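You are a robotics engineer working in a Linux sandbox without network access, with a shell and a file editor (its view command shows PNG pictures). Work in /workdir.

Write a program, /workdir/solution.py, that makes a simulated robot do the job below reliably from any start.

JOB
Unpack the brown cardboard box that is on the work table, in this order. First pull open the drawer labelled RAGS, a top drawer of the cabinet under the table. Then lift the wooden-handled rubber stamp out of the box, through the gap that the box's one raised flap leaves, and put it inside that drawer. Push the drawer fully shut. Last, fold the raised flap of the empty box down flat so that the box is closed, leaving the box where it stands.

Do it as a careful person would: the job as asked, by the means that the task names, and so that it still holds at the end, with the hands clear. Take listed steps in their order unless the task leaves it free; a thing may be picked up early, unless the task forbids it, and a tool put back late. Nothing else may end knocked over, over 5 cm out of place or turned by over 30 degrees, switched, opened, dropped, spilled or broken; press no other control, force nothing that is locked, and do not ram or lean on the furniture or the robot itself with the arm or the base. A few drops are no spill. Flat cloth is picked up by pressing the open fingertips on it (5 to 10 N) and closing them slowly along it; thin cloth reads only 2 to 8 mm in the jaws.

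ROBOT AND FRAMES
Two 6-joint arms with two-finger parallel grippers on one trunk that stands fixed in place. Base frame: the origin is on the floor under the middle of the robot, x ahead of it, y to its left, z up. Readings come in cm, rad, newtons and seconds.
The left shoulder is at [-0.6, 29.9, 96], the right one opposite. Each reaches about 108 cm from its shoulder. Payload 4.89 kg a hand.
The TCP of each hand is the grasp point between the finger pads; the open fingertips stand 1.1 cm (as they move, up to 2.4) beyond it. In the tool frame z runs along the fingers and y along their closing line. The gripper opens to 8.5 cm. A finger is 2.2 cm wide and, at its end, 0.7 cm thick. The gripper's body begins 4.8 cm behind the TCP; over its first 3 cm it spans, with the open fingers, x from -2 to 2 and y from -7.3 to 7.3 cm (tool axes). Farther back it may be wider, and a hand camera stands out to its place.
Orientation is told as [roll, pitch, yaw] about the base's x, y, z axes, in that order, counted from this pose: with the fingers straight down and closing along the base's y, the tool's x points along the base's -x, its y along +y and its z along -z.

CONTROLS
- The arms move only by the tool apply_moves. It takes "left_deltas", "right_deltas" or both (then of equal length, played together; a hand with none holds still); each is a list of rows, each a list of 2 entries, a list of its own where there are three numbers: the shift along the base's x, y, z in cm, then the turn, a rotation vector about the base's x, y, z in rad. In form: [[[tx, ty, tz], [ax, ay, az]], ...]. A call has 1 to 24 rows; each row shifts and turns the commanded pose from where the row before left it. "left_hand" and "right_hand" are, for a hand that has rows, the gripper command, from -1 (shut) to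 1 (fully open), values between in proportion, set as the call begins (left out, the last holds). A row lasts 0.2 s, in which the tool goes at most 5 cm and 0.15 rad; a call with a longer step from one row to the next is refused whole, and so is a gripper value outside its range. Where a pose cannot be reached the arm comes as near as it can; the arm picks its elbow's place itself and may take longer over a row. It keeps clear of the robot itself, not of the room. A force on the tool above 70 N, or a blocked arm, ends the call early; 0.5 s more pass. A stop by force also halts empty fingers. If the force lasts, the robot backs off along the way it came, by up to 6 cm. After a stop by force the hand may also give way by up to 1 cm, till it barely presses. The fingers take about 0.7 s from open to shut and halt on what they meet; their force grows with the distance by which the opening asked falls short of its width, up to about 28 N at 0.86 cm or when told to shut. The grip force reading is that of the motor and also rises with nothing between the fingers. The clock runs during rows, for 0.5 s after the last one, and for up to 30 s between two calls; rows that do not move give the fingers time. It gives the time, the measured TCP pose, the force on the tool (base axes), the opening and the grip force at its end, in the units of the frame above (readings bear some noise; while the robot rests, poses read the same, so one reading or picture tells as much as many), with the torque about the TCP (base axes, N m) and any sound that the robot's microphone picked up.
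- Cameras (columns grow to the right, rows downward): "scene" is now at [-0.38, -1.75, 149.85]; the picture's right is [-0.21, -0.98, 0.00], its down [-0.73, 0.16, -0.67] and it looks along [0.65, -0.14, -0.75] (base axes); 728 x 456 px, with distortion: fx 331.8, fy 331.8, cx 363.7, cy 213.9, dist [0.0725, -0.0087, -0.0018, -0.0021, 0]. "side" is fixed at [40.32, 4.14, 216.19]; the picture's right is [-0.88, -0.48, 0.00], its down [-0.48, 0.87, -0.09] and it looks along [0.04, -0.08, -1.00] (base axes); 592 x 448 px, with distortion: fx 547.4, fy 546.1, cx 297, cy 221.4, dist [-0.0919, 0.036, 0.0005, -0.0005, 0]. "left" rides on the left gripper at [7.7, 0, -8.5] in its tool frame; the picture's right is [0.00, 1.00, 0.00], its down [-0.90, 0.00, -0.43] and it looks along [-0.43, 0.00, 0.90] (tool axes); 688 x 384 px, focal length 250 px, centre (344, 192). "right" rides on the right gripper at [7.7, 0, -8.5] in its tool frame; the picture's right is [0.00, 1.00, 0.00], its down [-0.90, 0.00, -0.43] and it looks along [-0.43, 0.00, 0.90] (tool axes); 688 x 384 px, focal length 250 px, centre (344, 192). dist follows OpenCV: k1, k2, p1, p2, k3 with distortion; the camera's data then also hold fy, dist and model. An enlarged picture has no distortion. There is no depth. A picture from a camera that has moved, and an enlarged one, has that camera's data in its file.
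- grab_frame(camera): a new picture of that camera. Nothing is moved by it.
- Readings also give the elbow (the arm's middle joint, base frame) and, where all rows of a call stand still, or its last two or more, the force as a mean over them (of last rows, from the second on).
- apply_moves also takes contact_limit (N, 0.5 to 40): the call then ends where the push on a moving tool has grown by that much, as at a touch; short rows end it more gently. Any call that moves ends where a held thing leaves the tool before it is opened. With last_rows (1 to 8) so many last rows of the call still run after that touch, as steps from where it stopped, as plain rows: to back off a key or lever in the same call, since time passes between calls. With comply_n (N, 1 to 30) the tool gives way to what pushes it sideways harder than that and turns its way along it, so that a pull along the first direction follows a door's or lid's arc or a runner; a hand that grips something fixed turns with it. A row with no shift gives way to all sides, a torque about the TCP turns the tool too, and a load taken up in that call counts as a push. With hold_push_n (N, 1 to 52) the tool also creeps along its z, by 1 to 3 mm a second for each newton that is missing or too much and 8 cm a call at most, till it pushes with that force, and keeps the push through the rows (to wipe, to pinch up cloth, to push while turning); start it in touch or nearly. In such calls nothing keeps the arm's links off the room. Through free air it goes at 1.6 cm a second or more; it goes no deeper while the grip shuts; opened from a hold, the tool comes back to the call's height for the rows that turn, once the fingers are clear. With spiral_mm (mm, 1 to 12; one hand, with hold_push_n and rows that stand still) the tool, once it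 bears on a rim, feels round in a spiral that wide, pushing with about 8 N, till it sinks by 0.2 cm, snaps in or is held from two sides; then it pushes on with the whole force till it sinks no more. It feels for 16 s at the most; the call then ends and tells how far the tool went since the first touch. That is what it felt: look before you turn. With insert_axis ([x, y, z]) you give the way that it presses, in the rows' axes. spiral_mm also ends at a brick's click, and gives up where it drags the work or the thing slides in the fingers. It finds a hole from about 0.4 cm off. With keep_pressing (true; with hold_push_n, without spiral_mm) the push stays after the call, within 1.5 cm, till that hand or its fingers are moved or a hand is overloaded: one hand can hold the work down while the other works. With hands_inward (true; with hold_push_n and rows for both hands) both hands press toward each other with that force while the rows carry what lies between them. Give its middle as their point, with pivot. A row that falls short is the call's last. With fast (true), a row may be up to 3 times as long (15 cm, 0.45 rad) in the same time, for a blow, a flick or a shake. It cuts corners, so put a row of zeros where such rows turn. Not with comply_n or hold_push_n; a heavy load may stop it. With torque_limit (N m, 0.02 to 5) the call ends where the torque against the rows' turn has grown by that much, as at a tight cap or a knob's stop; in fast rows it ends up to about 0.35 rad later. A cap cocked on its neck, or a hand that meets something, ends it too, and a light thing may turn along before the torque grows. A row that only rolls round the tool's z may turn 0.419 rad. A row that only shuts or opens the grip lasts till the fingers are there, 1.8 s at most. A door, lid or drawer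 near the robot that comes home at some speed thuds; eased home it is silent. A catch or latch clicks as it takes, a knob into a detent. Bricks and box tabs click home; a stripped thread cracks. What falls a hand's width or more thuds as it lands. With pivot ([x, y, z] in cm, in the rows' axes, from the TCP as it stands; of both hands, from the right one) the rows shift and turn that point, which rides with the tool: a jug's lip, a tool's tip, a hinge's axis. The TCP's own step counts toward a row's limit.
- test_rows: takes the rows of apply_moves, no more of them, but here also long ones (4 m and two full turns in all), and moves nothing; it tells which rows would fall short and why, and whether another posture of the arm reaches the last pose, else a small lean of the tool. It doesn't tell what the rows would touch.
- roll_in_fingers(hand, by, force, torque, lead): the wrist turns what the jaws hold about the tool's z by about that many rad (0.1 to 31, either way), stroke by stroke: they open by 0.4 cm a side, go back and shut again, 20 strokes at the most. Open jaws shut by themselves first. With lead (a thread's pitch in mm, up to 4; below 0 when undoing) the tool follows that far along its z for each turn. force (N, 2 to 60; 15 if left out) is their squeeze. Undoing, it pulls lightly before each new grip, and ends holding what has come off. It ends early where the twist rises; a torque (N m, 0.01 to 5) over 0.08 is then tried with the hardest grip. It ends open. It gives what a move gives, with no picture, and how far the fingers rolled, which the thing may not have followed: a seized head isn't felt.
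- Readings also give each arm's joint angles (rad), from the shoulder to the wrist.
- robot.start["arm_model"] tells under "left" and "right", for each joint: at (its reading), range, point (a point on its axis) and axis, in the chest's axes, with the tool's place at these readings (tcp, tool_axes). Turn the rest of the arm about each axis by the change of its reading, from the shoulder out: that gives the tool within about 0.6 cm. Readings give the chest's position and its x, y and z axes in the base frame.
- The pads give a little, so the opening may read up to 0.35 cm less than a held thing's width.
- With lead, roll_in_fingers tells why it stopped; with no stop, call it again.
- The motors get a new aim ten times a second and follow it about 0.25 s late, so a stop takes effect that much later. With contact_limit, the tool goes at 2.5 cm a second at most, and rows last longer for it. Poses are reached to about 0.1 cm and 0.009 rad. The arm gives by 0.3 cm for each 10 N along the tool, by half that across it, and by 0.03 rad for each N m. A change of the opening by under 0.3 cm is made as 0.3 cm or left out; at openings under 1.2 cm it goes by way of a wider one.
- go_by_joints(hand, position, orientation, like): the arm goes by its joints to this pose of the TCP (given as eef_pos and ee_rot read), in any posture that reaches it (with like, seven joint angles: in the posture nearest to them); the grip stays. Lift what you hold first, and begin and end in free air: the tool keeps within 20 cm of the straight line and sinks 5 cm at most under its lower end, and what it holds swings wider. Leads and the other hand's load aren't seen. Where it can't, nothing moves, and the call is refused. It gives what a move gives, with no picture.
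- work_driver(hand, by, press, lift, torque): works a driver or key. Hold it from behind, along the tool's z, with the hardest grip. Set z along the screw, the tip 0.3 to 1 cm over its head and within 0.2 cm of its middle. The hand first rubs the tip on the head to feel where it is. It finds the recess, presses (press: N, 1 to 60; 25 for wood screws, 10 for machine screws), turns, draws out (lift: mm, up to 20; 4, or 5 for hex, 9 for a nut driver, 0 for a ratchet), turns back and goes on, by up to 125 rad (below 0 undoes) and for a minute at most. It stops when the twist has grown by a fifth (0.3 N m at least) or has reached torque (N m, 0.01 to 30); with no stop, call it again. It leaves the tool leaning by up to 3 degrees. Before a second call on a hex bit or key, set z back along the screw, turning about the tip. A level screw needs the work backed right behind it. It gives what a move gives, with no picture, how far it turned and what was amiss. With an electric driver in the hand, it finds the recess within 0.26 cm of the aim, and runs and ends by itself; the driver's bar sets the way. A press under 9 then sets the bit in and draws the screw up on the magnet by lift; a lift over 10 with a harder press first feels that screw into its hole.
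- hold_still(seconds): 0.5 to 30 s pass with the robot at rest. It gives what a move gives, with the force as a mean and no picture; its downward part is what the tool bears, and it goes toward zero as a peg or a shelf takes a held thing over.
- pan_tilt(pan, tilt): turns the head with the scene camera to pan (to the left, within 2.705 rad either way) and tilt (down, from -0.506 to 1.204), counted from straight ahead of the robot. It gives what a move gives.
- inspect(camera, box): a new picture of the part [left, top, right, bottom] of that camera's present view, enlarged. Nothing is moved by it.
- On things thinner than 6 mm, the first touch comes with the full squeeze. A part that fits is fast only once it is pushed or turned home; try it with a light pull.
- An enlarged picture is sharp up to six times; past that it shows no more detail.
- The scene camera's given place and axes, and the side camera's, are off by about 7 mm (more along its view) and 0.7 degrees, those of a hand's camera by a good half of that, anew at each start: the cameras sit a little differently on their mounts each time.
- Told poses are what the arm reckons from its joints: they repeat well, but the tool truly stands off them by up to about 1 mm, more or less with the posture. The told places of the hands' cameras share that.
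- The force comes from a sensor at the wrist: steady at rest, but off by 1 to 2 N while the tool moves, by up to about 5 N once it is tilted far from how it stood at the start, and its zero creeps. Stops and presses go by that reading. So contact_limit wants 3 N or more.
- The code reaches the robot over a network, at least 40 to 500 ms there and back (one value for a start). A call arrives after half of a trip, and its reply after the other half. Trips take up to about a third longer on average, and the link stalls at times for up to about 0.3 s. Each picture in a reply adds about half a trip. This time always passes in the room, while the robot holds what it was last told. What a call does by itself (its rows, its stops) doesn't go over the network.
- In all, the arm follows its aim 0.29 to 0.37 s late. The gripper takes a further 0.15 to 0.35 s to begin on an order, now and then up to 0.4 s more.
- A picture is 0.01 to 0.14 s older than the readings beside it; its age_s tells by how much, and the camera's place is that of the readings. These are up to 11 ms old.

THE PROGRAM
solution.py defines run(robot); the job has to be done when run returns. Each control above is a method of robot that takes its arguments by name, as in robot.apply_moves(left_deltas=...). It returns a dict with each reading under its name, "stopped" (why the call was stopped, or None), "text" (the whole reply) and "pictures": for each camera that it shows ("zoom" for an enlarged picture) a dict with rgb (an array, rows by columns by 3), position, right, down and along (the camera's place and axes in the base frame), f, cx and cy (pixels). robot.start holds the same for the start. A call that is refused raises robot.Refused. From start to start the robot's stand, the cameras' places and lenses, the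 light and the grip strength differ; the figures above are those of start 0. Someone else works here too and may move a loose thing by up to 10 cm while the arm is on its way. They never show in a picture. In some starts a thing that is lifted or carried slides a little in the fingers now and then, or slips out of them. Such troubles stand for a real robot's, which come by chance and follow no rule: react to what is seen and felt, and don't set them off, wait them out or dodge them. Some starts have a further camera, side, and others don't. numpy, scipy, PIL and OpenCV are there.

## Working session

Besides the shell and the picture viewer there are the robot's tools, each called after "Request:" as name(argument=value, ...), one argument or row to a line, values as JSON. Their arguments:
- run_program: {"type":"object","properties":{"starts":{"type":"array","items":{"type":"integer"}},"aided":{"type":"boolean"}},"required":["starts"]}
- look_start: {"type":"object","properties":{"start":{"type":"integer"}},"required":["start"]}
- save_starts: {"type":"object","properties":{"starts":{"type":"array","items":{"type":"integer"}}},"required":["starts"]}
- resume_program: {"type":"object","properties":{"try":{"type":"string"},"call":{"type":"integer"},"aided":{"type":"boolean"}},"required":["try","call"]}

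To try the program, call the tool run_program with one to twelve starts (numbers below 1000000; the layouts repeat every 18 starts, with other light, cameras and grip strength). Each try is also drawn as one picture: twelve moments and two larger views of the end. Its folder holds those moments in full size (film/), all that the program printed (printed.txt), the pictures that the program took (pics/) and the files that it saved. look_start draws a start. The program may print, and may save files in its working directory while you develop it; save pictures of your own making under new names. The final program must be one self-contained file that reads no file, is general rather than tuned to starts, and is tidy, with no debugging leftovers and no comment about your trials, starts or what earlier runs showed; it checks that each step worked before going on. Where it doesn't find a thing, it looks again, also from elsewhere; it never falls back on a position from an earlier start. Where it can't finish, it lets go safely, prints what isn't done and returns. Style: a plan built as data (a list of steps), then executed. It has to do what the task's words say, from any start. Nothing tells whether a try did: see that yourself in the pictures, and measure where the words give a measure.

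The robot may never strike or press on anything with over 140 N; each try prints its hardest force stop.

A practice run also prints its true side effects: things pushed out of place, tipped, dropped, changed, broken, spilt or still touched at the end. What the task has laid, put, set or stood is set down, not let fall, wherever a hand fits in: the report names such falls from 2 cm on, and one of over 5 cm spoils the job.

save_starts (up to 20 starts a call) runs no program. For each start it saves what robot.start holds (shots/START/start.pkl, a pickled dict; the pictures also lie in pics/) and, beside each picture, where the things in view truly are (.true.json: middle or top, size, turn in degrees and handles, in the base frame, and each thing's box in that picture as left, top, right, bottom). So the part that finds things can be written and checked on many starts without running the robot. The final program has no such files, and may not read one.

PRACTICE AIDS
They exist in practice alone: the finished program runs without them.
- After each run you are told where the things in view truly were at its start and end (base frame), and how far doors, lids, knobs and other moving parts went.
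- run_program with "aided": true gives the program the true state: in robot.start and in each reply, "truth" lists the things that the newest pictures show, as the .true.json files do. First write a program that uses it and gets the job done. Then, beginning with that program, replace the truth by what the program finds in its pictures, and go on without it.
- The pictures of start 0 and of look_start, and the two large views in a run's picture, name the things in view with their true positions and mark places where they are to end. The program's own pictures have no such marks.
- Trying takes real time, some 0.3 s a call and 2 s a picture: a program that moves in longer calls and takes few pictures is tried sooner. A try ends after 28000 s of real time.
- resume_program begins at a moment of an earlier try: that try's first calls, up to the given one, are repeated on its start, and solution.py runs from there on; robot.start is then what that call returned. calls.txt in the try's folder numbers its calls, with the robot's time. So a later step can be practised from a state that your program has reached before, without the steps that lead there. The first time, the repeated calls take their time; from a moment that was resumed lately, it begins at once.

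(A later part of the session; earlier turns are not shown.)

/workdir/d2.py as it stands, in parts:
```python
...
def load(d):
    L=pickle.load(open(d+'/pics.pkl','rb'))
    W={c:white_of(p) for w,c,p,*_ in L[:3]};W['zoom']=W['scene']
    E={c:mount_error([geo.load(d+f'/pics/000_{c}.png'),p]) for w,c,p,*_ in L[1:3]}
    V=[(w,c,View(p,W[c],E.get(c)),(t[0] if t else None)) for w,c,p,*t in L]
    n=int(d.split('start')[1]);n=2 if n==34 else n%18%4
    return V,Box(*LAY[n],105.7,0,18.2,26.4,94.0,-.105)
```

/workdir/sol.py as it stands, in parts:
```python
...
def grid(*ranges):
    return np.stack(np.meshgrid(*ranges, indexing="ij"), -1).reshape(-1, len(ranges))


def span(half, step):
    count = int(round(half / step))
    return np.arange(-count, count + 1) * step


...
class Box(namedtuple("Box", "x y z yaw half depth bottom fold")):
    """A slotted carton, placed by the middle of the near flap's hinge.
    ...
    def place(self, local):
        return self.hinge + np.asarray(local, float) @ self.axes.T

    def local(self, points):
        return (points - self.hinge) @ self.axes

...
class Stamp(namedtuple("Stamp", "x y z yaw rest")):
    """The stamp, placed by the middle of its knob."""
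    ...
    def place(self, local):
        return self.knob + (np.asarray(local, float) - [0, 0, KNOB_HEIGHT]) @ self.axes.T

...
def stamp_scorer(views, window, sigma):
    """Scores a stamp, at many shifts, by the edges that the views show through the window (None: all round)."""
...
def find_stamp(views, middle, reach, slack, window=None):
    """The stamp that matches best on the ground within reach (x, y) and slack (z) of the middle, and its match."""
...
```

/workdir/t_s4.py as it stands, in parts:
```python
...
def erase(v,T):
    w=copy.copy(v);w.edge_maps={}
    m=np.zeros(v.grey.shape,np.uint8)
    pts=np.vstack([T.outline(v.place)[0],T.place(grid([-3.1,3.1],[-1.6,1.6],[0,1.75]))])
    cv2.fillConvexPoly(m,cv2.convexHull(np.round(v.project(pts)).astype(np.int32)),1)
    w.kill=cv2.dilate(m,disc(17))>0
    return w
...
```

```bash
cd /workdir; cat src/g_steps.py src/h_plan.py
```

```text
# ---------------------------------------------------------------- getting about

CRUISE_LEAN = np.radians(20)

# Forces (N) that end a move: where a contact is sought or likely, and where there should be none.
TOUCH, KNOCK = 4, 8

# Where to look from, try by try: the head's pan and tilt, and the place of the left hand.
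OUTLOOKS = [(0.0, 0.8, [30, 29, 130]), (0.0, 0.95, [36, 33, 126]),
            (-0.5, 0.85, [30, 29, 130]), (0.5, 0.85, [30, 29, 130])]


class Job:
    """What has been found and done so far."""

    def __init__(self, robot):
        self.body = Body(robot)
        self.arms = [Arm(self.body, hand) for hand in SIDES]
        self.arm = None          # the arm that does the work
        self.handle = None       # the handle of the shut drawer
        self.home = None         # the tool's place when it holds that handle
        self.drawn = 0.0         # how far the drawer is out
        self.spot = None         # the place on the drawer's floor for the stamp
        self.box = None
        self.stamp = None
        self.grip = None
        self.wanted_room = 0.15  # the room that the hand should have in the box

    def axes(self, twist, lean=0.0):
        """The tool's axes with the fingers down or leaning ahead, and the camera twisted to the outer side."""
        return tool_axes(lean_to(self.handle.yaw, lean), self.handle.yaw - self.arm.side * twist)

    def in_front(self, point):
        """Whether the point is on the robot's side of the table's edge."""
        return (point - self.handle.middle) @ self.handle.inward < 3.0

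    def in_box(self, point):
        return not self.in_front(point) and point[2] < self.box.z


def level_with(point, z):
    return np.array([point[0], point[1], z])


def straightened(axes):
    return tool_axes(-UP, twist_of(axes))


def fly(job, goal, twist):
    """Rise till the hand, and the stamp in it, pass over the raised flap, and go till over the goal."""
    arm, box = job.arm, job.box
    height = box.z + box.flap + 9.5
    if job.in_box(arm.place):
        arm.feel(arm.place - 2 * arm.axes[:, 2], KNOCK, step=0.5)
        arm.feel(box.gap_middle + 3 * UP, KNOCK, step=0.5, axes=straightened(arm.axes))
    if arm.place[2] < height - 3:
        arm.move(level_with(arm.place - job.handle.inward, height),
                 tool_axes(lean_to(job.handle.yaw, CRUISE_LEAN), twist_of(arm.axes)))
    arm.move(level_with(goal, height), job.axes(twist, CRUISE_LEAN))


def go_before_table(job, goal, axes, **options):
    """Go to a place in front of the table, over the raised flap and the open drawer."""
    arm, clear = job.arm, job.handle.z + 22
    if not job.in_front(arm.place):
        fly(job, goal, SQUARE)
    arm.move([level_with(point, max(point[2], clear)) for point in (arm.place, goal)], axes, **options)
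    if goal[2] < clear:
        arm.move(goal)


def stand_back(job, pan, place):
    """Take both hands up beside the head's view, open and looking at the table."""
    arguments = {}
    for arm in job.arms:
        yaw = pan - 0.5 * arm.side
        rows = arm.rows(np.multiply(place, [1, arm.side, 1]), tool_axes(lean_to(yaw, 0.55), yaw), count=22)
        arguments.update(arm.order(rows, FULL_OPENING))
    stopped = job.body.call("apply_moves", **arguments)
    if stopped:
        raise Trouble(stopped)


def put_down(job):
    """Lower the held stamp till a second touch shows that it stands on something, and let go."""
    arm, before = job.arm, np.inf
    while before - arm.place[2] > 0.3:
        before = arm.place[2]
        touched = arm.feel(level_with(arm.place, job.spot[2] - 1), 3.5)
        if not arm.holding:
            raise Trouble("the stamp has slipped out of the fingers")
        if not touched:
            raise Trouble("nothing was felt under the stamp")
    arm.grip(arm.opening + (0.8 if job.in_box(arm.place) else 2.2))


def survey(job, attempt):
    """Find the labelled drawer and the box from afar, and choose the arm."""
    body = job.body
    pan, tilt, place = OUTLOOKS[attempt]
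    stand_back(job, pan, place)
    body.call("pan_tilt", pan=pan, tilt=tilt)
    head, *hands = body.first_views()
    for ends in sorted(handle_candidates(head), key=lambda ends: ends[:, 1].mean()):
        guess = handle_at(head, ends, head.place[2] - 70)
        if label_match(body.zoom(label_window(ends, head)), guess, LABEL) > 0.5:
            break
    else:
        raise Trouble(f"no drawer labelled {LABEL} is in sight")
    job.handle = range_handle(head, ends, hands)
    job.box = find_box([head, *hands], job.handle.yaw)
    if job.box is None:
        raise Trouble("no cardboard box is in sight")
    job.arm = max(job.arms, key=lambda arm: arm.side * job.box.gap_middle[1])


def withdraw(job, attempt):
    stand_back(job, 0.0, OUTLOOKS[0][2])


# ---------------------------------------------------------------- working the drawer

HANDLE_LEAN = np.radians(42)
HANDLE_OPENING = 4.2
PULL = 22.0


def sight_handle(job, guess, stations):
    """Measure the handle in close views, taken at these leans and distances."""
    views = []
    for lean, back in stations:
        place, axes = guess.middle - back * lean_to(guess.yaw, lean), job.axes(SQUARE, min(lean, HANDLE_LEAN))
        if views:
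            job.arm.move(place, axes)
        else:
            go_before_table(job, place, axes, opening=HANDLE_OPENING)
        views.append(job.arm.view())
    handle, share = fit_handle(guess, views)
    if share < 0.7:
        raise Trouble("the handle does not show where it should be")
    return handle


def find_drawer_again(job):
    """Measure from above how far the drawer is out."""
    handle = sight_handle(job, job.handle.pulled(job.drawn), [(0.2, 26), (0.55, 22)])
    job.drawn = (job.handle.middle - handle.middle) @ job.handle.inward


def take_handle(job, place):
    arm, axes = job.arm, job.axes(SQUARE, HANDLE_LEAN)
    if np.linalg.norm(arm.place - place) > 20:
        go_before_table(job, place - 5 * axes[:, 2], axes, opening=HANDLE_OPENING)
    else:
        arm.move(place - 5 * axes[:, 2], axes)
    arm.feel(place, KNOCK, step=0.5)
    arm.grip(0, comply_n=3)
    if not arm.holding or arm.opening > 3:
        let_go_of_handle(job)
        raise Trouble("the fingers missed the handle")


def let_go_of_handle(job):
    job.arm.grip(HANDLE_OPENING)
    job.arm.move(job.arm.place - 4 * job.arm.axes[:, 2])


def open_drawer(job, attempt):
    arm = job.arm
    if job.home is None:
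        job.handle = sight_handle(job, job.handle, [(0.55 - 0.1 * attempt, 24), (1.1, 17 + attempt)])
        take_handle(job, job.handle.middle + 0.55 * UP)
        job.home = arm.place
    else:
        find_drawer_again(job)
        take_handle(job, job.home - job.drawn * job.handle.inward)
    arm.play(arm.rows(job.home - PULL * job.handle.inward, step=1.5), comply_n=6)
    held, way = arm.holding, job.home - arm.place
    job.drawn = np.linalg.norm(way)
    let_go_of_handle(job)
    if not held or job.drawn < PULL - 4:
        raise Trouble("the drawer did not come out far enough")
    job.handle = job.handle._replace(yaw=np.arctan2(way[1], way[0]))


def choose_spot(job, attempt):
    """Pick a free place on the drawer's floor, as near its front as the hand fits."""
    handle = job.handle
    middle = handle.pulled(job.drawn - 14).middle - 6 * UP
    go_before_table(job, middle + 36 * UP + 5 * job.arm.side * handle.along, job.axes(SQUARE))
    job.spot = freest(job.arm.view(), middle + np.outer(span(0.6 * handle.half, 0.5), handle.along))


def shut_drawer(job, attempt):
    """Ease the drawer home by its handle, till it stops where it was first taken."""
    arm, inward = job.arm, job.handle.inward
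    if attempt:
        find_drawer_again(job)
    take_handle(job, job.home - job.drawn * inward)
    arm.play(arm.rows(job.home - 1.5 * inward, step=1.5), comply_n=6)
    home = arm.feel(job.home + 1.5 * inward, 10) and arm.holding
    job.drawn = (job.home - arm.place) @ inward
    let_go_of_handle(job)
    if not home or job.drawn > 0.4:
        raise Trouble("the drawer did not go fully home")


# ---------------------------------------------------------------- working the box

WIDE_FOLD = -0.8


def look_at_box(job, attempt, free=("x", "y", "yaw", "fold")):
    """Measure the box in two views from above, and once more if it has been moved. Gives the views."""
    arm = job.arm
    for _ in range(3):
        before, views = job.box, []
        for ahead, aside in ((-5 + attempt, 6), (0, -4)):
            fly(job, before.gap_middle + before.axes @ [ahead, arm.side * aside, 0], SQUARE)
            views.append(arm.view())
        box, fit = max((refine_box(guess, views, free) for guess in (before, follow_box(before, views))),
                       key=lambda fit: fit[1])
        print("box", np.round(box, 2).tolist(), round(fit, 2))
        if fit < 0.22:
            raise Trouble("the box does not show clearly")
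        job.box = box
        if np.linalg.norm(box.gap_middle - before.gap_middle) < 4:
            break
    return views


def bend_flap_back(job):
    """Push the raised flap outward with the shut fingertips, so that the hand can lean and go deeper."""
    arm, box = job.arm, job.box
    arm.move(box.gap_middle + box.flap * UP, job.axes(0), opening=0)
    tips = [box.place(box.on_flap(box.flap - 1.7, fold, -1.4)) for fold in np.linspace(box.fold, WIDE_FOLD, 6)]
    arm.move(np.array(tips) + tip_reach(0) * UP, step=0.7)
    arm.move(box.gap_middle + box.flap * UP)
    job.box = box._replace(fold=WIDE_FOLD)


def press_flat(job, place):
    """Sink the shut fingertips towards the place till they bear on the lid, and lift them again."""
    arm = job.arm
    touched = arm.feel(place, TOUCH, step=0.2)
    over_lid = arm.place[2] - tip_reach(0) - job.box.z
    arm.move(arm.place + 6 * UP)
    print("flap left up", touched, over_lid)
    if not touched or over_lid > 1.2:
        raise Trouble("the flap did not go down flat")


def fold_flap(job, attempt):
    """Push the flap over along its arc with the shut fingertips, and press it flat."""
    look_at_box(job, attempt)
    arm, box = job.arm, job.box

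    def tip_at(fold, off):
        lean = np.interp(fold, [-1.0, -0.1, 0.2, 0.5, 0.9, 1.2, 1.5], np.radians([75, 50, 50, 45, 35, 20, 10]))
        axes = tool_axes(lean_to(box.yaw, lean), box.yaw)
        return box.place(box.on_flap(0.75 * box.flap, fold, off)) - tip_reach(0) * axes[:, 2], axes

    near, axes = tip_at(box.fold, 2.5)
    fly(job, near - 6 * axes[:, 2], SQUARE)
    arm.move(near - 6 * axes[:, 2], axes, opening=0)
    for fold in np.linspace(box.fold, 1.48, int(max(1.48 - box.fold, 0) / 0.35) + 2):
        arm.move(*tip_at(fold, 1), step=1)
    job.box = box._replace(fold=np.pi / 2)
    press_flat(job, tip_at(np.pi / 2, -1)[0])


def press_lid(job, attempt):
    """Press on the back flap too, which the stamp or the hand may have raised in passing."""
    arm, box = job.arm, job.box
    place = box.place([box.flap + 2.5, 0, tip_reach(0)])
    arm.move(level_with(place, arm.place[2]), opening=0)
    press_flat(job, place - UP)


def see_box_closed(job, attempt):
    views = look_at_box(job, attempt)
    job.box = max((job.box._replace(fold=fold) for fold in np.arange(-1.0, 1.6, 0.05)),
                  key=lambda box: top_match(box, views, 1.5))
    if job.box.fold < 1.4:
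        raise Trouble("the flap has come up again")


# ---------------------------------------------------------------- moving the stamp

def views_from(job, places, axes, **options):
    views = []
    for place in places:
        job.arm.move(place, axes, **options)
        views.append(job.arm.view())
    return views


def search_box(job, above, places, twist):
    box = job.box
    views = views_from(job, box.gap_middle + places @ box.axes.T, job.axes(twist), opening=4.7, contact_limit=KNOCK)
    floor, reach = box.place([box.flap / 2 + 3, 0, 0.5 - box.height]), (box.flap / 2 + 3, box.gap_half + 8)
    return find_stamp(above[-1:] + views, floor, reach, 0.2 if job.stamp else 1.6, box.gap_corners)


def search_gap(job, above):
    return search_box(job, above, np.array([[0, 0, 10.3], [0, 0, 3.3]]), DIAGONAL)


def search_under_lid(job, above):
    return search_box(job, above, np.array([[5, -3, 4], [5, 3, 4]]), 0.0)


def search_drawer(job, above):
    """Look at a slant, so that the drawer shows under the table's edge too."""
    handle, axes = job.handle, job.axes(SQUARE, 0.45)
    station = job.spot + 24 * UP - 6 * handle.inward
    go_before_table(job, station, axes)
    views = views_from(job, [station + aside * job.arm.side * handle.along for aside in (-8, 2, 12)], axes)
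    return find_stamp(views, job.spot + 7 * handle.inward, (13, 2.2 * handle.half), 0.8)


# Where to look for the stamp, try by try, and how well it has to match. One that has slipped on its
# way may be in the drawer. A faint match counts only when there is no clear one anywhere.
CLEAR, FAINT = 0.34, 0.28
SEARCHES = [(search_gap, CLEAR), (search_under_lid, CLEAR), (search_drawer, CLEAR),
            (search_under_lid, FAINT), (search_gap, FAINT)]


def look_for_stamp(job, attempt):
    if job.arm.holding:
        put_down(job)
    first_sight = job.stamp is None
    above = look_at_box(job, attempt % 3, ("x", "y", "yaw", "fold") + ("z", "half", "depth") * first_sight)
    search, least = SEARCHES[attempt]
    stamp, match = search(job, above)
    if match < least:
        raise Trouble("the stamp is not in sight")
    job.stamp = stamp
    if first_sight and not seen_in_drawer(job):
        job.box = job.box._replace(bottom=stamp.ground - 0.4)


def seen_in_drawer(job):
    return job.stamp.z < job.handle.z + 6


def reach_in(job, pose):
    """Take the fingers through the gap to this pose; tells whether they got there."""
    arm = job.arm
    arm.move(job.box.gap_middle + 3.3 * UP, straightened(pose.axes), opening=pose.opening)
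    if not arm.feel(pose.place - STAND_OFF * pose.axes[:, 2], KNOCK, step=0.5, axes=pose.axes):
        arm.feel(pose.place, TOUCH, step=0.35)
    return np.linalg.norm(arm.place - pose.place) < 0.9


def plan_grip(job, attempt):
    """Choose the grip. Where the hand does not fit, make room and have the stamp looked at again."""
    box, stamp, arm = job.box, job.stamp, job.arm
    job.grip = best_grip(stamp, box, arm.side)
    g = job.grip; print("grip", np.round([g.place, g.axes[:, 2]], 2).tolist(), round(twist_of(g.axes), 2), round(g.opening, 1), round(g.room, 2))
    if job.grip.room >= job.wanted_room:
        return
    if box.fold > WIDE_FOLD + 0.25:
        bend_flap_back(job)
        raise Trouble("the flap was in the way")
    push = best_push(stamp, box, arm.side) if stamp.rest == "on its side" else None
    if push:
        first, last = push
        print("drag", np.round([first.place, first.axes[:, 2], last.place, last.axes[:, 2]], 2).tolist(), round(twist_of(first.axes), 2), round(first.room, 2))
        if reach_in(job, first):
            arm.feel(last.place, KNOCK, step=0.35, axes=last.axes)
        raise Trouble("the stamp lay out of the hand's reach")
    if job.grip.room < -0.3:
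        raise Trouble("the hand has no room")


def lift_stamp(job, attempt):
    arm, box, grip, axes = job.arm, job.box, job.grip, job.axes(SQUARE)
    if not reach_in(job, grip):
        job.wanted_room = AMPLE_ROOM
        raise Trouble("the hand met something on its way to the stamp")
    arm.grip(0)
    if not arm.holding or arm.opening > grip.opening - 0.3:
        arm.grip(grip.opening)
        raise Trouble("the fingers missed the stamp")
    mouth = box.gap_middle + gap_shift(job.stamp, grip, axes, box)
    for place, axes in (grip.place - grip.axes[:, 2], grip.axes), (mouth - 2 * UP, axes), (mouth + 8.5 * UP, axes):
        caught = arm.feel(place, KNOCK, step=0.5, axes=axes)
        if not arm.holding:
            raise Trouble("the stamp has slipped out of the fingers")
        if caught:
            raise Trouble("the stamp has caught on something")


def set_stamp_down(job, attempt):
    arm = job.arm
    go_before_table(job, job.spot + 11 * UP, job.axes(DIAGONAL))
    put_down(job)
    job.spot = level_with(arm.place, min(job.spot[2], arm.place[2] - 2))
    arm.move(arm.place + 14 * UP)


def see_stamp_in_drawer(job, attempt):
    along = job.arm.side * job.handle.along
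    views = views_from(job, [job.spot + (22 + 3 * attempt) * UP + aside * along for aside in (-4, 5)], job.axes(SQUARE))
    if find_stamp(views, job.spot, (7, 7), 2.4)[1] < (FAINT if attempt else CLEAR):
        raise Trouble("the stamp is not in sight")


# ---------------------------------------------------------------- the plan

# A step may fail so many times in a row; after a failure the plan goes on from again_from.
# It is passed over where needless_if holds.
Step = namedtuple("Step", "goal action tries again_from needless_if", defaults=[None, None])

PLAN = [
    Step("find the drawer and the box", survey, len(OUTLOOKS)),
    Step("pull the drawer open", open_drawer, 3),
    Step("find room in the drawer", choose_spot, 2),
    Step("find the stamp", look_for_stamp, len(SEARCHES)),
    Step("get at the stamp", plan_grip, 8, look_for_stamp, seen_in_drawer),
    Step("lift the stamp out of the box", lift_stamp, 6, look_for_stamp, seen_in_drawer),
    Step("set the stamp down in the drawer", set_stamp_down, 4, look_for_stamp, seen_in_drawer),
    Step("see that the stamp is in the drawer", see_stamp_in_drawer, 3, None, seen_in_drawer),
    Step("push the drawer shut", shut_drawer, 3),
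    Step("fold the flap down", fold_flap, 3),
    Step("press the lid flat", press_lid, 2),
    Step("see that the box is closed", see_box_closed, 3, fold_flap),
    Step("take the hands clear", withdraw, 2),
]


def execute(plan, job, setbacks):
    """Do the steps in their order, again where they fail. Gives the steps that are not done."""
    actions = [step.action for step in plan]
    failures = [0] * len(plan)
    index = 0
    while index < len(plan):
        step = plan[index]
        try:
            if not (step.needless_if and step.needless_if(job)):
                step.action(job, failures[index])
        except setbacks as trouble:
            print(f"Trouble trying to {step.goal}: {trouble}")
            failures[index] += 1
            if failures[index] == step.tries:
                break
            index = actions.index(step.again_from or step.action)
        else:
            failures[index] = 0
            index += 1
    return plan[index:]


def let_go(job, attempt):
    """Free the working hand of whatever it holds, and lift it clear."""
    arm = job.arm
    if arm is None:
        return
    if arm.holding and arm.opening < 1.55:
        let_go_of_handle(job)
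    elif arm.holding:
        put_down(job)
    fly(job, arm.place, SQUARE)


RETREAT = [
    Step("let go safely", let_go, 2),
    Step("take the hands clear", withdraw, 2),
]


def run(robot):
    job, setbacks = Job(robot), (Trouble, robot.Refused)
    undone = execute(PLAN, job, setbacks)
    if undone:
        execute(RETREAT, job, setbacks)
        print("Not done:", "; ".join(step.goal for step in undone))
    else:
        print("The job is done.")
```

```bash
cd /workdir; cat t_s5.py; cat t_mk.py | head -60; cat dbg.py; cat stage3.py; cat stage4.py
```

```text
import sol,pickle,sys
from t_s4 import erase,fs
from sol import *
from multiprocessing import Pool
S=pickle.load(open('/tmp/set.pkl','rb'))
S=[s for i,s in enumerate(S) if s[4][4]=='on its end' or s[0]=='under' or i%2==0]
exec(sys.argv[1])
def one(i):
    k,first,V,b,T,d=S[i];box=Box(*b);T=Stamp(*T)
    a=(box.place([box.flap/2+3,0,.5-box.height]),(9,13),1.6 if first else .2,box.gap_corners)
    p,f=fs(V,*a);e=p[:3]-T[:3]
    return k,T.rest[-4:],np.abs(e[:2]).max().round(1),f,fs([erase(v,T) for v in V],*a)[1] if i%2 else 0,e
R=Pool(2).map(one,range(len(S)))
for rest in('ight','side',' end'):
    g=[r for r in R if r[1]==rest and r[2]<.7]
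    print(rest,sorted(r[3] for r in g),'err',np.abs([r[5] for r in g]).mean(0).round(2) if g else '','bad',[(r[0],r[3]) for r in R if r[1]==rest and r[2]>=.7])
print('false',sorted(r[4] for r in R if r[4]))
from t_s2 import *
import glob
def ts(t):
    t=t['rubber stamp'];k=np.array(t['handles'][0]);d=k-t['centre']
    if t['tilt']<20: return Stamp(*k,np.radians(t['yaw']),'upright')
    if t['tilt']>100: return Stamp(*k,np.arctan2(d[1],d[0]),'on its end')
    return Stamp(*k,np.arctan2(d[1],d[0])+np.pi/2,'on its side')
import t_s2,d2; t_s2.true_stamp=ts
_load=d2.load
def load2(d):
    src={'027':'025','026':'025','023':'021','024':'021'}.get(d[5:8])
    if not src: return _load(d)
    V0,B=_load('runs/'+src+d[8:]);L=pickle.load(open(d+'/pics.pkl','rb'));Q=pickle.load(open('runs/'+src+d[8:]+'/pics.pkl','rb'))
    W={c:white_of(p) for w,c,p,*_ in Q[:3]};E={c:mount_error([p]) for w,c,p,*_ in Q[1:3]}
    return [(w,c,View(p,W[c],E.get(c)),t[0]) for w,c,p,*t in L[:40]],B
t_s2.load=load2
out=[];seen=set()
for d in sorted(sum((glob.glob(f'runs/{r}_start*') for r in('018','019','021','023','025','026','027')),[])):
    if d[5:8] in('026','027'):
        txt=open(d+'/log.txt').read();open(d+'/log_full.txt','a').close()
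        if not open(d+'/log_full.txt').read(): open(d+'/log_full.txt','w').write(txt);open(d+'/log.txt','w').write(txt[:txt.index('   pic 39 ')])
    for n,(views,box,T,l) in enumerate(groups(d)):
        if T is None or len(views)!=4 or not 90<T.z<103: continue
        k='gap' if abs(views[-1].axes[0,1])<.9 else 'under';first=n==0 and T.rest=='upright'
        key=(round(T.x/2),round(T.y/2),k,T.rest,d[9:] if first or d[5:8]=='023' else '')
        if key in seen: continue
        seen.add(key);out.append((k,first,views[1:],tuple(box),tuple(T),d[5:]))
pickle.dump(out,open('/tmp/set.pkl','wb'));print(len(out),[(r,sum(o[4][4]==r for o in out)) for r in RESTS])


_run = run
TRUTH = {}
def run(robot):
    import sys, pickle, time
    out = sys.stdout
    log = open('log.txt', 'w', buffering=1)
    class Tee:
        def write(s, t):
            log.write(t)
            if t.startswith(('Trouble', 'Not done', 'The job', '#')): out.write(t[:230] + '\n')
        def flush(s): pass
    pics = []
    class Proxy:
        start = robot.start
        Refused = robot.Refused
        def __getattr__(s, name):
            def call(**kw):
                r = getattr(robot, name)(**kw)
                for t in r.get('truth') or []:
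                    if t['name'] in ('rubber stamp', 'cardboard box front flap') and r.get('pictures'):
                        if TRUTH.get(t['name'], {}).get('centre') != t['centre']: log.write('   TRUE ' + t['name'][-5:] + str({k: t[k] for k in ('centre', 'yaw', 'tilt', 'handles', 'pivot') if k in t}) + '\n')
                        TRUTH[t['name']] = {k: v for k, v in t.items()}
                if r.get('pictures'):
                    who = [f.function for f in __import__('inspect').stack() if f.function in [st.action.__name__ for st in PLAN]]
                    for c, p in r['pictures'].items(): pics.append((who[-1] if who else '', c, p, dict(TRUTH)))
                    log.write(f'   pic {len(pics)-1} {name} {kw}\n')
                elif name == 'test_rows':
                    log.write(f'   test {r["text"]}\n')
                else:
                    hs = [h for h in SIDES if h + '_deltas' in kw] or ['right']
                    h = hs[-1]
                    log.write(f"  t={r['clock']} {name[:5]} {h[0]} n={len(kw.get(h+'_deltas', []))} { {k: round(v,2) for k, v in kw.items() if 'deltas' not in k} } at {r[h+'_eef_pos']} {r[h+'_ee_rot']} F {r[h+'_wrist_force']} op {r[h+'_opening']} {(r['stopped'] or '')[:90]}\n")
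                return r
            return call
    sys.stdout = Tee()
    try:
        _run(Proxy())
    finally:
        sys.stdout = out
        pickle.dump(pics, open('pics.pkl', 'wb'))


_done = []
def upset(job, attempt):
    """practice only: put the stamp out of place, once"""
    if _done: return
    _done.append(1)
    arm, box = job.arm, job.box
    rng = np.random.default_rng(int(abs(job.box.x * 1e4)))
    plan_grip(job, 0); lift_stamp(job, 0)
    arm.move(box.gap_middle + 0.5 * UP, step=.8)
    ang = rng.uniform(-np.pi, np.pi)
    lean = rng.uniform(.25, .55) * (1 if abs(np.sin(ang)) > .6 else .6)
    tw = twist_of(job.grip.axes) + rng.uniform(-.4, .4)
    arm.feel(box.gap_middle + [rng.normal(0, .5), rng.normal(0, .5), -1.0], 6, step=.7, axes=tool_axes(-UP, twist_of(job.grip.axes)))
    arm.feel(arm.place + [0, 0, 1.0], 6, step=.7, axes=tool_axes(lean_to(ang, lean), tw))
    arm.grip(4.0)
    job.body.call("hold_still", seconds=1)
    job.body.picture(arm.hand)
    t = TRUTH.get('rubber stamp', {})
    print(f"# upset {t.get('centre')} {t.get('yaw')} {t.get('tilt')}")
    raise Trouble("staged drop")
PLAN.insert(4, Step("upset", upset, 2, look_for_stamp))


_done = []
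def upset(job, attempt):
    """practice only: put the stamp out of place, once"""
    if _done: return
    _done.append(1)
    arm, box = job.arm, job.box
    rng = np.random.default_rng(int(abs(job.box.x * 1e4)))
    plan_grip(job, 0); lift_stamp(job, 0)
    ang = rng.uniform(-np.pi, np.pi); lean = rng.uniform(.25, .55)
    if WHERE(box) == 'lid':
        goal = box.place([rng.uniform(5, 18), rng.choice([-1, 1]) * rng.uniform(9, 11), 11])
    else:
        goal = job.spot + [rng.normal(0, 1.5), rng.normal(0, 2), rng.uniform(14, 25)]
        go_before_table(job, goal, job.axes(SQUARE))
    arm.move(goal, tool_axes(lean_to(ang, lean), twist_of(arm.axes) + rng.uniform(-.4, .4)))
    arm.grip(4.0)
    job.body.call("hold_still", seconds=1)
    job.body.picture(arm.hand)
    t = TRUTH.get('rubber stamp', {})
    print(f"# upset {t.get('centre')} {t.get('yaw')} {t.get('tilt')}")
    raise Trouble("staged drop")
WHERE = lambda box: 'lid' if box.x < 64 and box.y < 0 else 'drawer'
PLAN.insert(4, Step("upset", upset, 2, look_for_stamp))
```

```bash
cd /workdir; cat t_s4.py | head -40; cat build.sh; cp src/d_stamp.py /tmp/d_stamp_new.py; cat src/b_drawer.py src/c_box.py
```

```text
from t_s2 import *
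from multiprocessing import Pool
import io,contextlib,copy,glob,sol
cv2.setNumThreads(1)
def erase(v,T):
    w=copy.copy(v);w.edge_maps={}
    m=np.zeros(v.grey.shape,np.uint8)
    pts=np.vstack([T.outline(v.place)[0],T.place(grid([-3.1,3.1],[-1.6,1.6],[0,1.75]))])
    cv2.fillConvexPoly(m,cv2.convexHull(np.round(v.project(pts)).astype(np.int32)),1)
    w.kill=cv2.dilate(m,disc(17))>0
    return w
_e=View.edges
def edges(s,sigma):
    e=_e(s,sigma)
    return e*~s.kill if hasattr(s,'kill') else e
View.edges=edges
def fs(*a):
    b=io.StringIO()
    with contextlib.redirect_stdout(b):
        try: find_stamp(*a)
        except Trouble: pass
    l=b.getvalue();return np.array(json.loads(l[6:l.index(']')+1])),float(l.split()[-1])
def one(d):
    out=[];seen=set()
    for n,(views,box,T,l) in enumerate(groups(d)):
        if T is None or len(views)!=4 or not 90<T.z<103: continue
        k='gap' if abs(views[-1].axes[0,1])<.9 else 'under'
        key=(round(T.x),round(T.y),k)
        if key in seen: continue
        seen.add(key)
        a=(box.place([box.flap/2+3,0,.5-box.height]),(9,13),1.6 if n==0 else .2,box.gap_corners)
        r=[]
        for vs in (views[1:],views[2:]):
            p,f=fs(vs,*a);r+=[np.abs(p[:2]-T[:2]).max().round(1),f,fs([erase(v,T) for v in vs],*a)[1]]
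        out.append((k,T.rest[:7],n==0,*r))
    return out
if __name__=='__main__':
    R=sum(Pool(8).map(one,sorted(glob.glob('runs/01[89]_start*')+glob.glob('runs/021_start*'))),[])
    for r in sorted(R): print(r[0],r[1],'first' if r[2] else '     ',' '.join(f'{x:.2f}' for x in r[3:6]),'|',' '.join(f'{x:.2f}' for x in r[6:]))
cat src/[a-z]_*.py > sol.py
# ---------------------------------------------------------------- the drawer

class Handle(namedtuple("Handle", "x y z yaw half")):
    """A level U-shaped handle: the middle of its bar, the way into the cabinet, half its length."""

    @property
    def middle(self):
        return np.array(self[:3])

    @property
    def inward(self):
        return heading(self.yaw)

    @property
    def along(self):
        return heading(self.yaw + np.pi / 2)

    def pulled(self, distance):
        return Handle(*(self.middle - distance * self.inward), self.yaw, self.half)

    def points(self):
        end = self.along * self.half
        legs = [line(s * end + self.inward, s * end + 3 * self.inward, 6) for s in (-1, 1)]
        return self.middle + np.vstack([line(-0.9 * end, 0.9 * end, 12)] + legs)


def handle_candidates(view):
    """The two ends of the bar of each wide, dark, U-shaped thing in the head's picture."""
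    solid = cv2.morphologyEx((view.darkness(15) > 0.5).astype(np.uint8), cv2.MORPH_OPEN, np.ones((3, 3), np.uint8))
    found = []
    for blob in blobs(solid):
        width, height = np.ptp(blob, axis=0) + 1
        if not (35 < width < 170 and 6 < height < 0.5 * width and len(blob) < 0.65 * width * height):
            continue
        middle = blob[np.abs(blob[:, 0] - blob[:, 0].mean()) < 0.25 * width]
        bar = np.polyfit(middle[:, 0], middle[:, 1], 1)
        if np.std(middle[:, 1] - np.polyval(bar, middle[:, 0])) > 3:
            continue
        columns = blob[np.abs(blob[:, 1] - np.polyval(bar, blob[:, 0])) < 3, 0]
        ends = np.array([columns.min() + 1.5, columns.max() - 1.5])
        found.append(np.column_stack([ends, np.polyval(bar, ends)]))
    return found


def handle_at(view, ends, z):
    left, right = view.at_height(ends, z)
    across = left - right
    return Handle(*(left + right) / 2, np.arctan2(-across[0], across[1]), np.linalg.norm(across) / 2)


def label_window(ends, view):
    """The part of the view that holds the handle and the drawer's front above it."""
    corners = ends.mean(0) + np.ptp(ends[:, 0]) * np.array([[-0.8, -0.7], [0.8, 0.3]])
    return np.clip(corners, 0, view.limits).astype(int).ravel().tolist()


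def word_shape(ink):
    rows, columns = np.nonzero(ink > 0.5)
    word = ink[rows.min():rows.max() + 1, columns.min():columns.max() + 1].astype(np.float32)
    shape = blur(cv2.resize(word, (72, 20), interpolation=cv2.INTER_AREA), 1.3)
    return unit((shape - shape.mean()).ravel() + 1e-9)


def label_match(zoom, handle, word):
    """How well the writing over the handle matches the word (1 at best)."""
    canvas = np.zeros((90, 70 * len(word)), np.uint8)
    cv2.putText(canvas, word, (10, 70), cv2.FONT_HERSHEY_SIMPLEX, 2.2, 255, 9, cv2.LINE_AA)
    wanted = word_shape(canvas / 255)
    across, up = np.meshgrid(np.linspace(0.85, -0.85, 340), np.linspace(1.0, 0.2, 160))
    front = handle.middle + handle.half * (across[..., None] * handle.along + up[..., None] * UP + 0.4 * handle.inward)
    grey = zoom.sample(zoom.grey, front)
    ink = np.clip((0.85 - grey / max(np.median(grey), 0.05)) / 0.4, 0, 1)
    best = 0.0
    for blob in blobs(cv2.dilate((ink > 0.5).astype(np.uint8), np.ones((1, 15), np.uint8)))[:4]:
        (left, top), (right, bottom) = blob.min(0), blob.max(0)
        if 0.5 * len(word) < (right - left) / (bottom - top + 1) < 1.7 * len(word) and bottom - top > 8:
            best = max(best, float(wanted @ word_shape(ink[top:bottom + 1, left:right + 1])))
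    return best


def range_handle(head, ends, views):
    """Slide the handle along the head's line of sight till the other views show it too."""
    ridges = [blur(view.darkness(17), 2.5) for view in views]
    options = [handle_at(head, ends, z) for z in np.arange(head.place[2] - 120, head.place[2] - 30, 0.5)]
    options = [option for option in options if 4 < option.half < 20]
    points = np.array([option.points() for option in options])
    shifts = grid(span(1.5, 0.75), span(1.5, 0.75), [0.0])
    scores = np.prod([view.sample(ridge, points[:, None] + shifts[:, None]).mean(2)
                      for view, ridge in zip(views, ridges)], axis=0)
    best, shift = np.unravel_index(scores.argmax(), scores.shape)
    return Handle(*(options[best].middle + shifts[shift]), *options[best][3:])


def fit_handle(guess, views, reach=3.5):
    """The handle near the guess that the views agree on, and the share of it that they all show."""
    scales = [view.pixels_per_cm(guess.middle) for view in views]
    masks = [view.darkness(3.2 * scale) for view, scale in zip(views, scales)]
    ridges = [blur(mask, 0.5 * scale) for mask, scale in zip(masks, scales)]

    def score(points):
        return sum(view.sample(ridge, points).mean(-1) for view, ridge in zip(views, ridges))

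    shifts = grid(*[span(reach, 0.5)] * 3)
    shift = shifts[score(guess.points() + shifts[:, None]).argmax()]
    best, _ = climb(lambda p: score(Handle(*p).points()), [*(guess.middle + shift), *guess[3:]],
                    [0.3, 0.3, 0.3, 0.03, 0.3])
    handle = Handle(*best)
    return handle, min(view.sample(mask, handle.points()).mean() for view, mask in zip(views, masks))


def freest(view, spots):
    """Of these spots on a drawer's floor, the one with the least about it, the middle ones first."""
    rgb = blur(view.rgb, 1.0)
    colour = np.ptp(rgb, axis=2) / (rgb.mean(2) + 0.1)
    clutter = np.clip((colour - 0.25) / 0.15, 0, 1) + 0.3 * np.abs(view.edges(1.5))
    patch = grid(span(7, 0.5), span(7, 0.5), [0.0])
    weights = np.exp(-(patch ** 2).sum(1) / 18)
    cost = view.sample(clutter, spots[:, None] + patch) @ weights / weights.sum()
    return spots[np.argmin(cost + 0.0003 * ((spots - spots.mean(0)) ** 2).sum(1))]


# ---------------------------------------------------------------- the box

CARD_THICKNESS = 0.35


class Box(namedtuple("Box", "x y z yaw half depth bottom fold")):
    """A slotted carton, placed by the middle of the near flap's hinge.

    yaw is the way from that hinge to the back, half is half the hinge's length, bottom is the
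    level it stands on, and fold is the flap's angle: 0 when it stands upright, a quarter turn
    when it lies flat on the box. All four flaps are half as long as the box is deep.
    """

    @property
    def hinge(self):
        return np.array(self[:3])

    @property
    def axes(self):
        return turn(UP, self.yaw)

    @property
    def height(self):
        return self.z - self.bottom

    @property
    def flap(self):
        return self.depth / 2

    @property
    def gap_half(self):
        return self.half - self.flap

    @property
    def gap_depth(self):
        return self.flap - CARD_THICKNESS

    @property
    def gap_middle(self):
        return self.place([self.gap_depth / 2, 0, 0])

    @property
    def gap_corners(self):
        """The corners of the gap, a little within its rim."""
        return self.place(grid([0.4, self.gap_depth - 0.2], [0.5 - self.gap_half, self.gap_half - 0.5], [0.0]))

    def place(self, local):
        return self.hinge + np.asarray(local, float) @ self.axes.T

    def local(self, points):
        return (points - self.hinge) @ self.axes

    def on_flap(self, radius, fold, off=0.0):
        """In the box's axes: a point that far from the hinge and off the flap's outer face."""
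        return np.array([radius * np.sin(fold) - off * np.cos(fold), 0, radius * np.cos(fold) + off * np.sin(fold)])

    def solids(self):
        side, end = np.array([0, self.half, 0]), self.on_flap(self.flap, self.fold)
        body = grid([0, self.depth], [-self.half, self.half], [-self.height, 0])
        return [self.place(body), self.place([side, -side, end + side, end - side])]

    def top_edges(self):
        """The edges that show from above, as pairs of ends in the box's axes."""
        end = self.on_flap(self.flap, self.fold)
        edges = [([self.flap, -self.half, 0.2], [self.flap, self.half, 0.2]),
                 ([self.flap, -self.gap_half, 0.2], [self.flap, self.gap_half, 0.2]),
                 ([self.depth, -self.half, 0], [self.depth, self.half, 0]),
                 (end - [0, self.half, 0], end + [0, self.half, 0])]
        for s in (-1, 1):
            edges += [([0.5, s * self.gap_half, -0.3], [self.flap, s * self.gap_half, -0.3]),
                      ([0, s * self.half, 0], [self.depth, s * self.half, 0]),
                      ([0, s * self.half, 0], end + [0, s * self.half, 0])]
        return np.array(edges, float)


def box_score(views, weights):
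    maps = [cv2.resize(view.cardboard(), None, fx=0.5, fy=0.5, interpolation=cv2.INTER_AREA) for view in views]

    def score(box):
        solids = box.solids()
        return sum(weight * view.cover(evidence, solids) for view, evidence, weight in zip(views, maps, weights))
    return score


def plausible(box):
    return 7 < box.flap < box.half - 2 < 40 and 4 < box.height < 30 and abs(box.yaw) < 0.8 and -1.2 < box.fold < 1.7


def find_box(views, yaw):
    """The carton whose outline covers the brown in all views, or None."""
    parts = [blobs(cv2.morphologyEx((view.cardboard() > 0).astype(np.uint8), cv2.MORPH_OPEN, disc(7)))[:2]
             for view in views]
    best_miss, middle, size = 8.0, None, None
    for choice in product(*parts):
        if min(map(len, choice)) < 1500:
            continue
        pixels = [part.mean(0) for part in choice]
        point = crossing(views, pixels)
        miss = max(np.linalg.norm(view.project(point) - pixel) / view.pixels_per_cm(point)
                   for view, pixel in zip(views, pixels))
        if miss < best_miss:
            best_miss, middle = miss, point
            size = np.ptp(choice[0][:, 0]) / views[0].pixels_per_cm(point)
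    if middle is None:
        return None
    score = box_score(views, [0.3] + [1.0] * (len(views) - 1))
    fits = [climb(lambda p: score(Box(*p)) if plausible(Box(*p)) else -1e9,
                  [*(middle - 0.15 * size * heading(yaw)), yaw, 0.45 * size, depth * size, middle[2] - 0.3 * size, 0.0],
                  [2, 2, 2, 0.08, 2, 3, 2, 0.15], rounds=3) for depth in (0.5, 0.7)]
    box = Box(*max(fits, key=lambda fit: fit[1])[0])
    return box if plausible(box) else None


def follow_box(box, views):
    """The same carton where the views now show it, with its flap as it now stands."""
    score = box_score(views, [1.0] * len(views))

    def moved(p):
        return box._replace(x=p[0], y=p[1], yaw=p[2], fold=p[3])

    fits = [climb(lambda p: score(moved(p)), [box.x, box.y, box.yaw, box.fold + more], [2, 2, 0.08, 0.15])
            for more in (0.0, -0.35)]
    return moved(max(fits, key=lambda fit: fit[1])[0])


def top_match(box, views, sigma):
    """How well the carton's upper edges lie on those in views from above."""
    ends = box.place(box.top_edges())
    points = np.linspace(ends[:, 0], ends[:, 1], 24)[1:-1]
    tangents = np.broadcast_to(unit(ends[:, 1] - ends[:, 0]), points.shape)
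    return np.mean([view.edge_match(points, tangents, sigma).mean() for view in views])


def refine_box(box, views, free):
    """Adjust the free measures till the carton's upper edges match the views. Also gives that match."""
    steps = np.array([{"yaw": 0.04, "fold": 0.08}.get(name, 1.0) for name in free])

    def match(trial, sigma):
        return top_match(trial, views, sigma) if plausible(trial) else -1.0

    def climbed(start, sigma):
        def trial(values):
            return start._replace(**dict(zip(free, values)))
        return trial(climb(lambda p: match(trial(p), sigma), [getattr(start, n) for n in free], steps * sigma / 10)[0])

    box = climbed(box, 8)
    for sigma in (4, 1.5):
        for wider in (-1, 1) if "half" in free else (0,):
            box = max((box._replace(y=box.y + aside, half=box.half + wider * aside) for aside in span(5, 0.08)),
                      key=lambda trial: match(trial, sigma))
        box = climbed(box, sigma)
    return box, match(box, 1.5)
```

```bash
cd /workdir; sh build.sh; cat > t_s6.py <<'EOF'
import sol,pickle,sys,io,contextlib
from t_s4 import erase
from sol import *
from multiprocessing import Pool
S=pickle.load(open('/tmp/set.pkl','rb'))
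S=[s for i,s in enumerate(S) if s[4][4]=='on its end' or s[0]=='under' or i%4==0]
sol.WOOD=(np.array([0,0,.92]),np.array([3.05,1.48,.64]),.15);sol.RUBBER=(np.array([0,0,.14]),np.array([2.95,1.4,.14]),0)
exec(sys.argv[1])
def fs(*a):
    with contextlib.redirect_stdout(io.StringIO()): return find_stamp(*a)
def one(i):
    k,first,V,b,T,d=S[i];box=Box(*b);T=Stamp(*T)
    a=(box.place([box.flap/2+3,0,.5-box.height]),(9,13),1.6 if first else .2,box.gap_corners)
    p,f=fs(V,*a);q,g=fs([erase(v,T) for v in V],*a)
    sc=stamp_scorer(V,box.gap_corners,1.0)(T,grid(span(.6,.1),span(.6,.1),span(.6,.2)))[1]
    return f"{i} {k:5} {T.rest[-4:]} at {box.local(T.knob).round(1)} {T.yaw:.1f} best {sc:.2f} | got {p.rest[-4:]} e={np.abs(p.knob-T.knob).max():.1f} {f:.2f} | false {q.rest[-4:]} {box.local(q.knob).round(1)} {q.yaw:.1f} {g:.2f}"
if __name__=='__main__':
    print('\n'.join(Pool(2).map(one,range(len(S)))))
EOF
time OMP_NUM_THREADS=1 python t_s6.py pass
```

```text
0 gap   ight at [ 7.1  0.1 -5. ] 0.0 best 0.50 | got ight e=0.2 0.50 | false ight [ 8.5  6.4 -2.6] 0.0 0.29
1 under side at [ 7.5  7.7 -9.5] 3.1 best 0.62 | got side e=0.2 0.61 | false ight [19.3 -2.9 -5.3] 1.5 0.51
2 gap   ight at [ 7.8 -0.3 -4.7] 0.0 best 0.49 | got ight e=0.2 0.49 | false ight [ 9.1  7.7 -5. ] -0.1 0.29
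3 under side at [ 4.  -7.6 -9.5] 0.1 best 0.55 | got side e=0.2 0.55 | false ight [19.2 -3.  -5.1] 1.5 0.53
4 under side at [ 6.4  6.2 -9.1] 3.4 best 0.56 | got side e=0.4 0.56 | false ight [19.2 -0.9 -4.7] 1.5 0.54
5 gap   ight at [ 7.   0.2 -5. ] 0.0 best 0.50 | got ight e=0.0 0.51 | false side [  8.7  -4.4 -11. ] 1.6 0.30
6 under side at [ 3.9 -6.5 -9.5] -0.6 best 0.55 | got side e=0.2 0.56 | false ight [19.2  0.7 -5.2] 1.6 0.55
7 gap   side at [ 7.   5.7 -9.4] 2.9 best 0.61 | got side e=0.2 0.61 | false side [ 9.  -4.9 -9.6] 1.4 0.34
8 under side at [ 5.6 -5.7 -9.4] 2.7 best 0.34 | got ight e=13.2 0.50 | false ight [18.7  2.  -4.6] 1.7 0.50
9 gap   side at [ 6.9  0.9 -9.4] 3.0 best 0.46 | got side e=0.3 0.45 | false ight [ 7.7  7.4 -4.7] 0.1 0.29
10 gap   side at [ 2.5 -6.3 -9.3] -0.4 best 0.52 | got side e=0.2 0.53 | false ight [10.1  7.5 -4.4] -0.0 0.28
11 gap   side at [ 7.9 -0.2 -9.3] 1.0 best 0.51 | got side e=0.3 0.53 | false side [ 7.6 -6.5 -9.6] 1.3 0.32
12 under ight at [ 3.   0.2 -5. ] 1.3 best 0.49 | got ight e=15.9 0.55 | false ight [19.   0.5 -4.6] 1.6 0.55
13 gap   side at [ 4.8  6.5 -9.1] 3.6 best 0.54 | got side e=0.3 0.53 | false side [ 7.6 -3.7 -8.8] 1.5 0.34
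14 gap   ight at [ 7.2  0.3 -4.8] 0.0 best 0.48 | got ight e=0.0 0.48 | false ight [ 8.   7.3 -3.6] 0.0 0.30
15 under side at [ 4.1 -8.3 -9.3] -0.1 best 0.45 | got ight e=14.8 0.53 | false ight [18.9  0.2 -4.5] 1.6 0.53
16 gap   side at [ 5.9 -3.  -9.2] -1.0 best 0.57 | got side e=0.3 0.57 | false ight [ 0.8  1.9 -4.5] 1.5 0.36
17 gap    end at [ 1.9  3.6 -9.2] 3.0 best 0.30 | got side e=5.5 0.35 | false side [ 7.4 -4.1 -9.1] 1.5 0.33
18 under  end at [ 1.9  3.6 -9.2] 3.0 best 0.43 | got ight e=17.3 0.52 | false ight [19.2 -0.5 -4.9] 1.5 0.52
real	1m6.797s
user	2m5.369s
sys	0m5.138s
```

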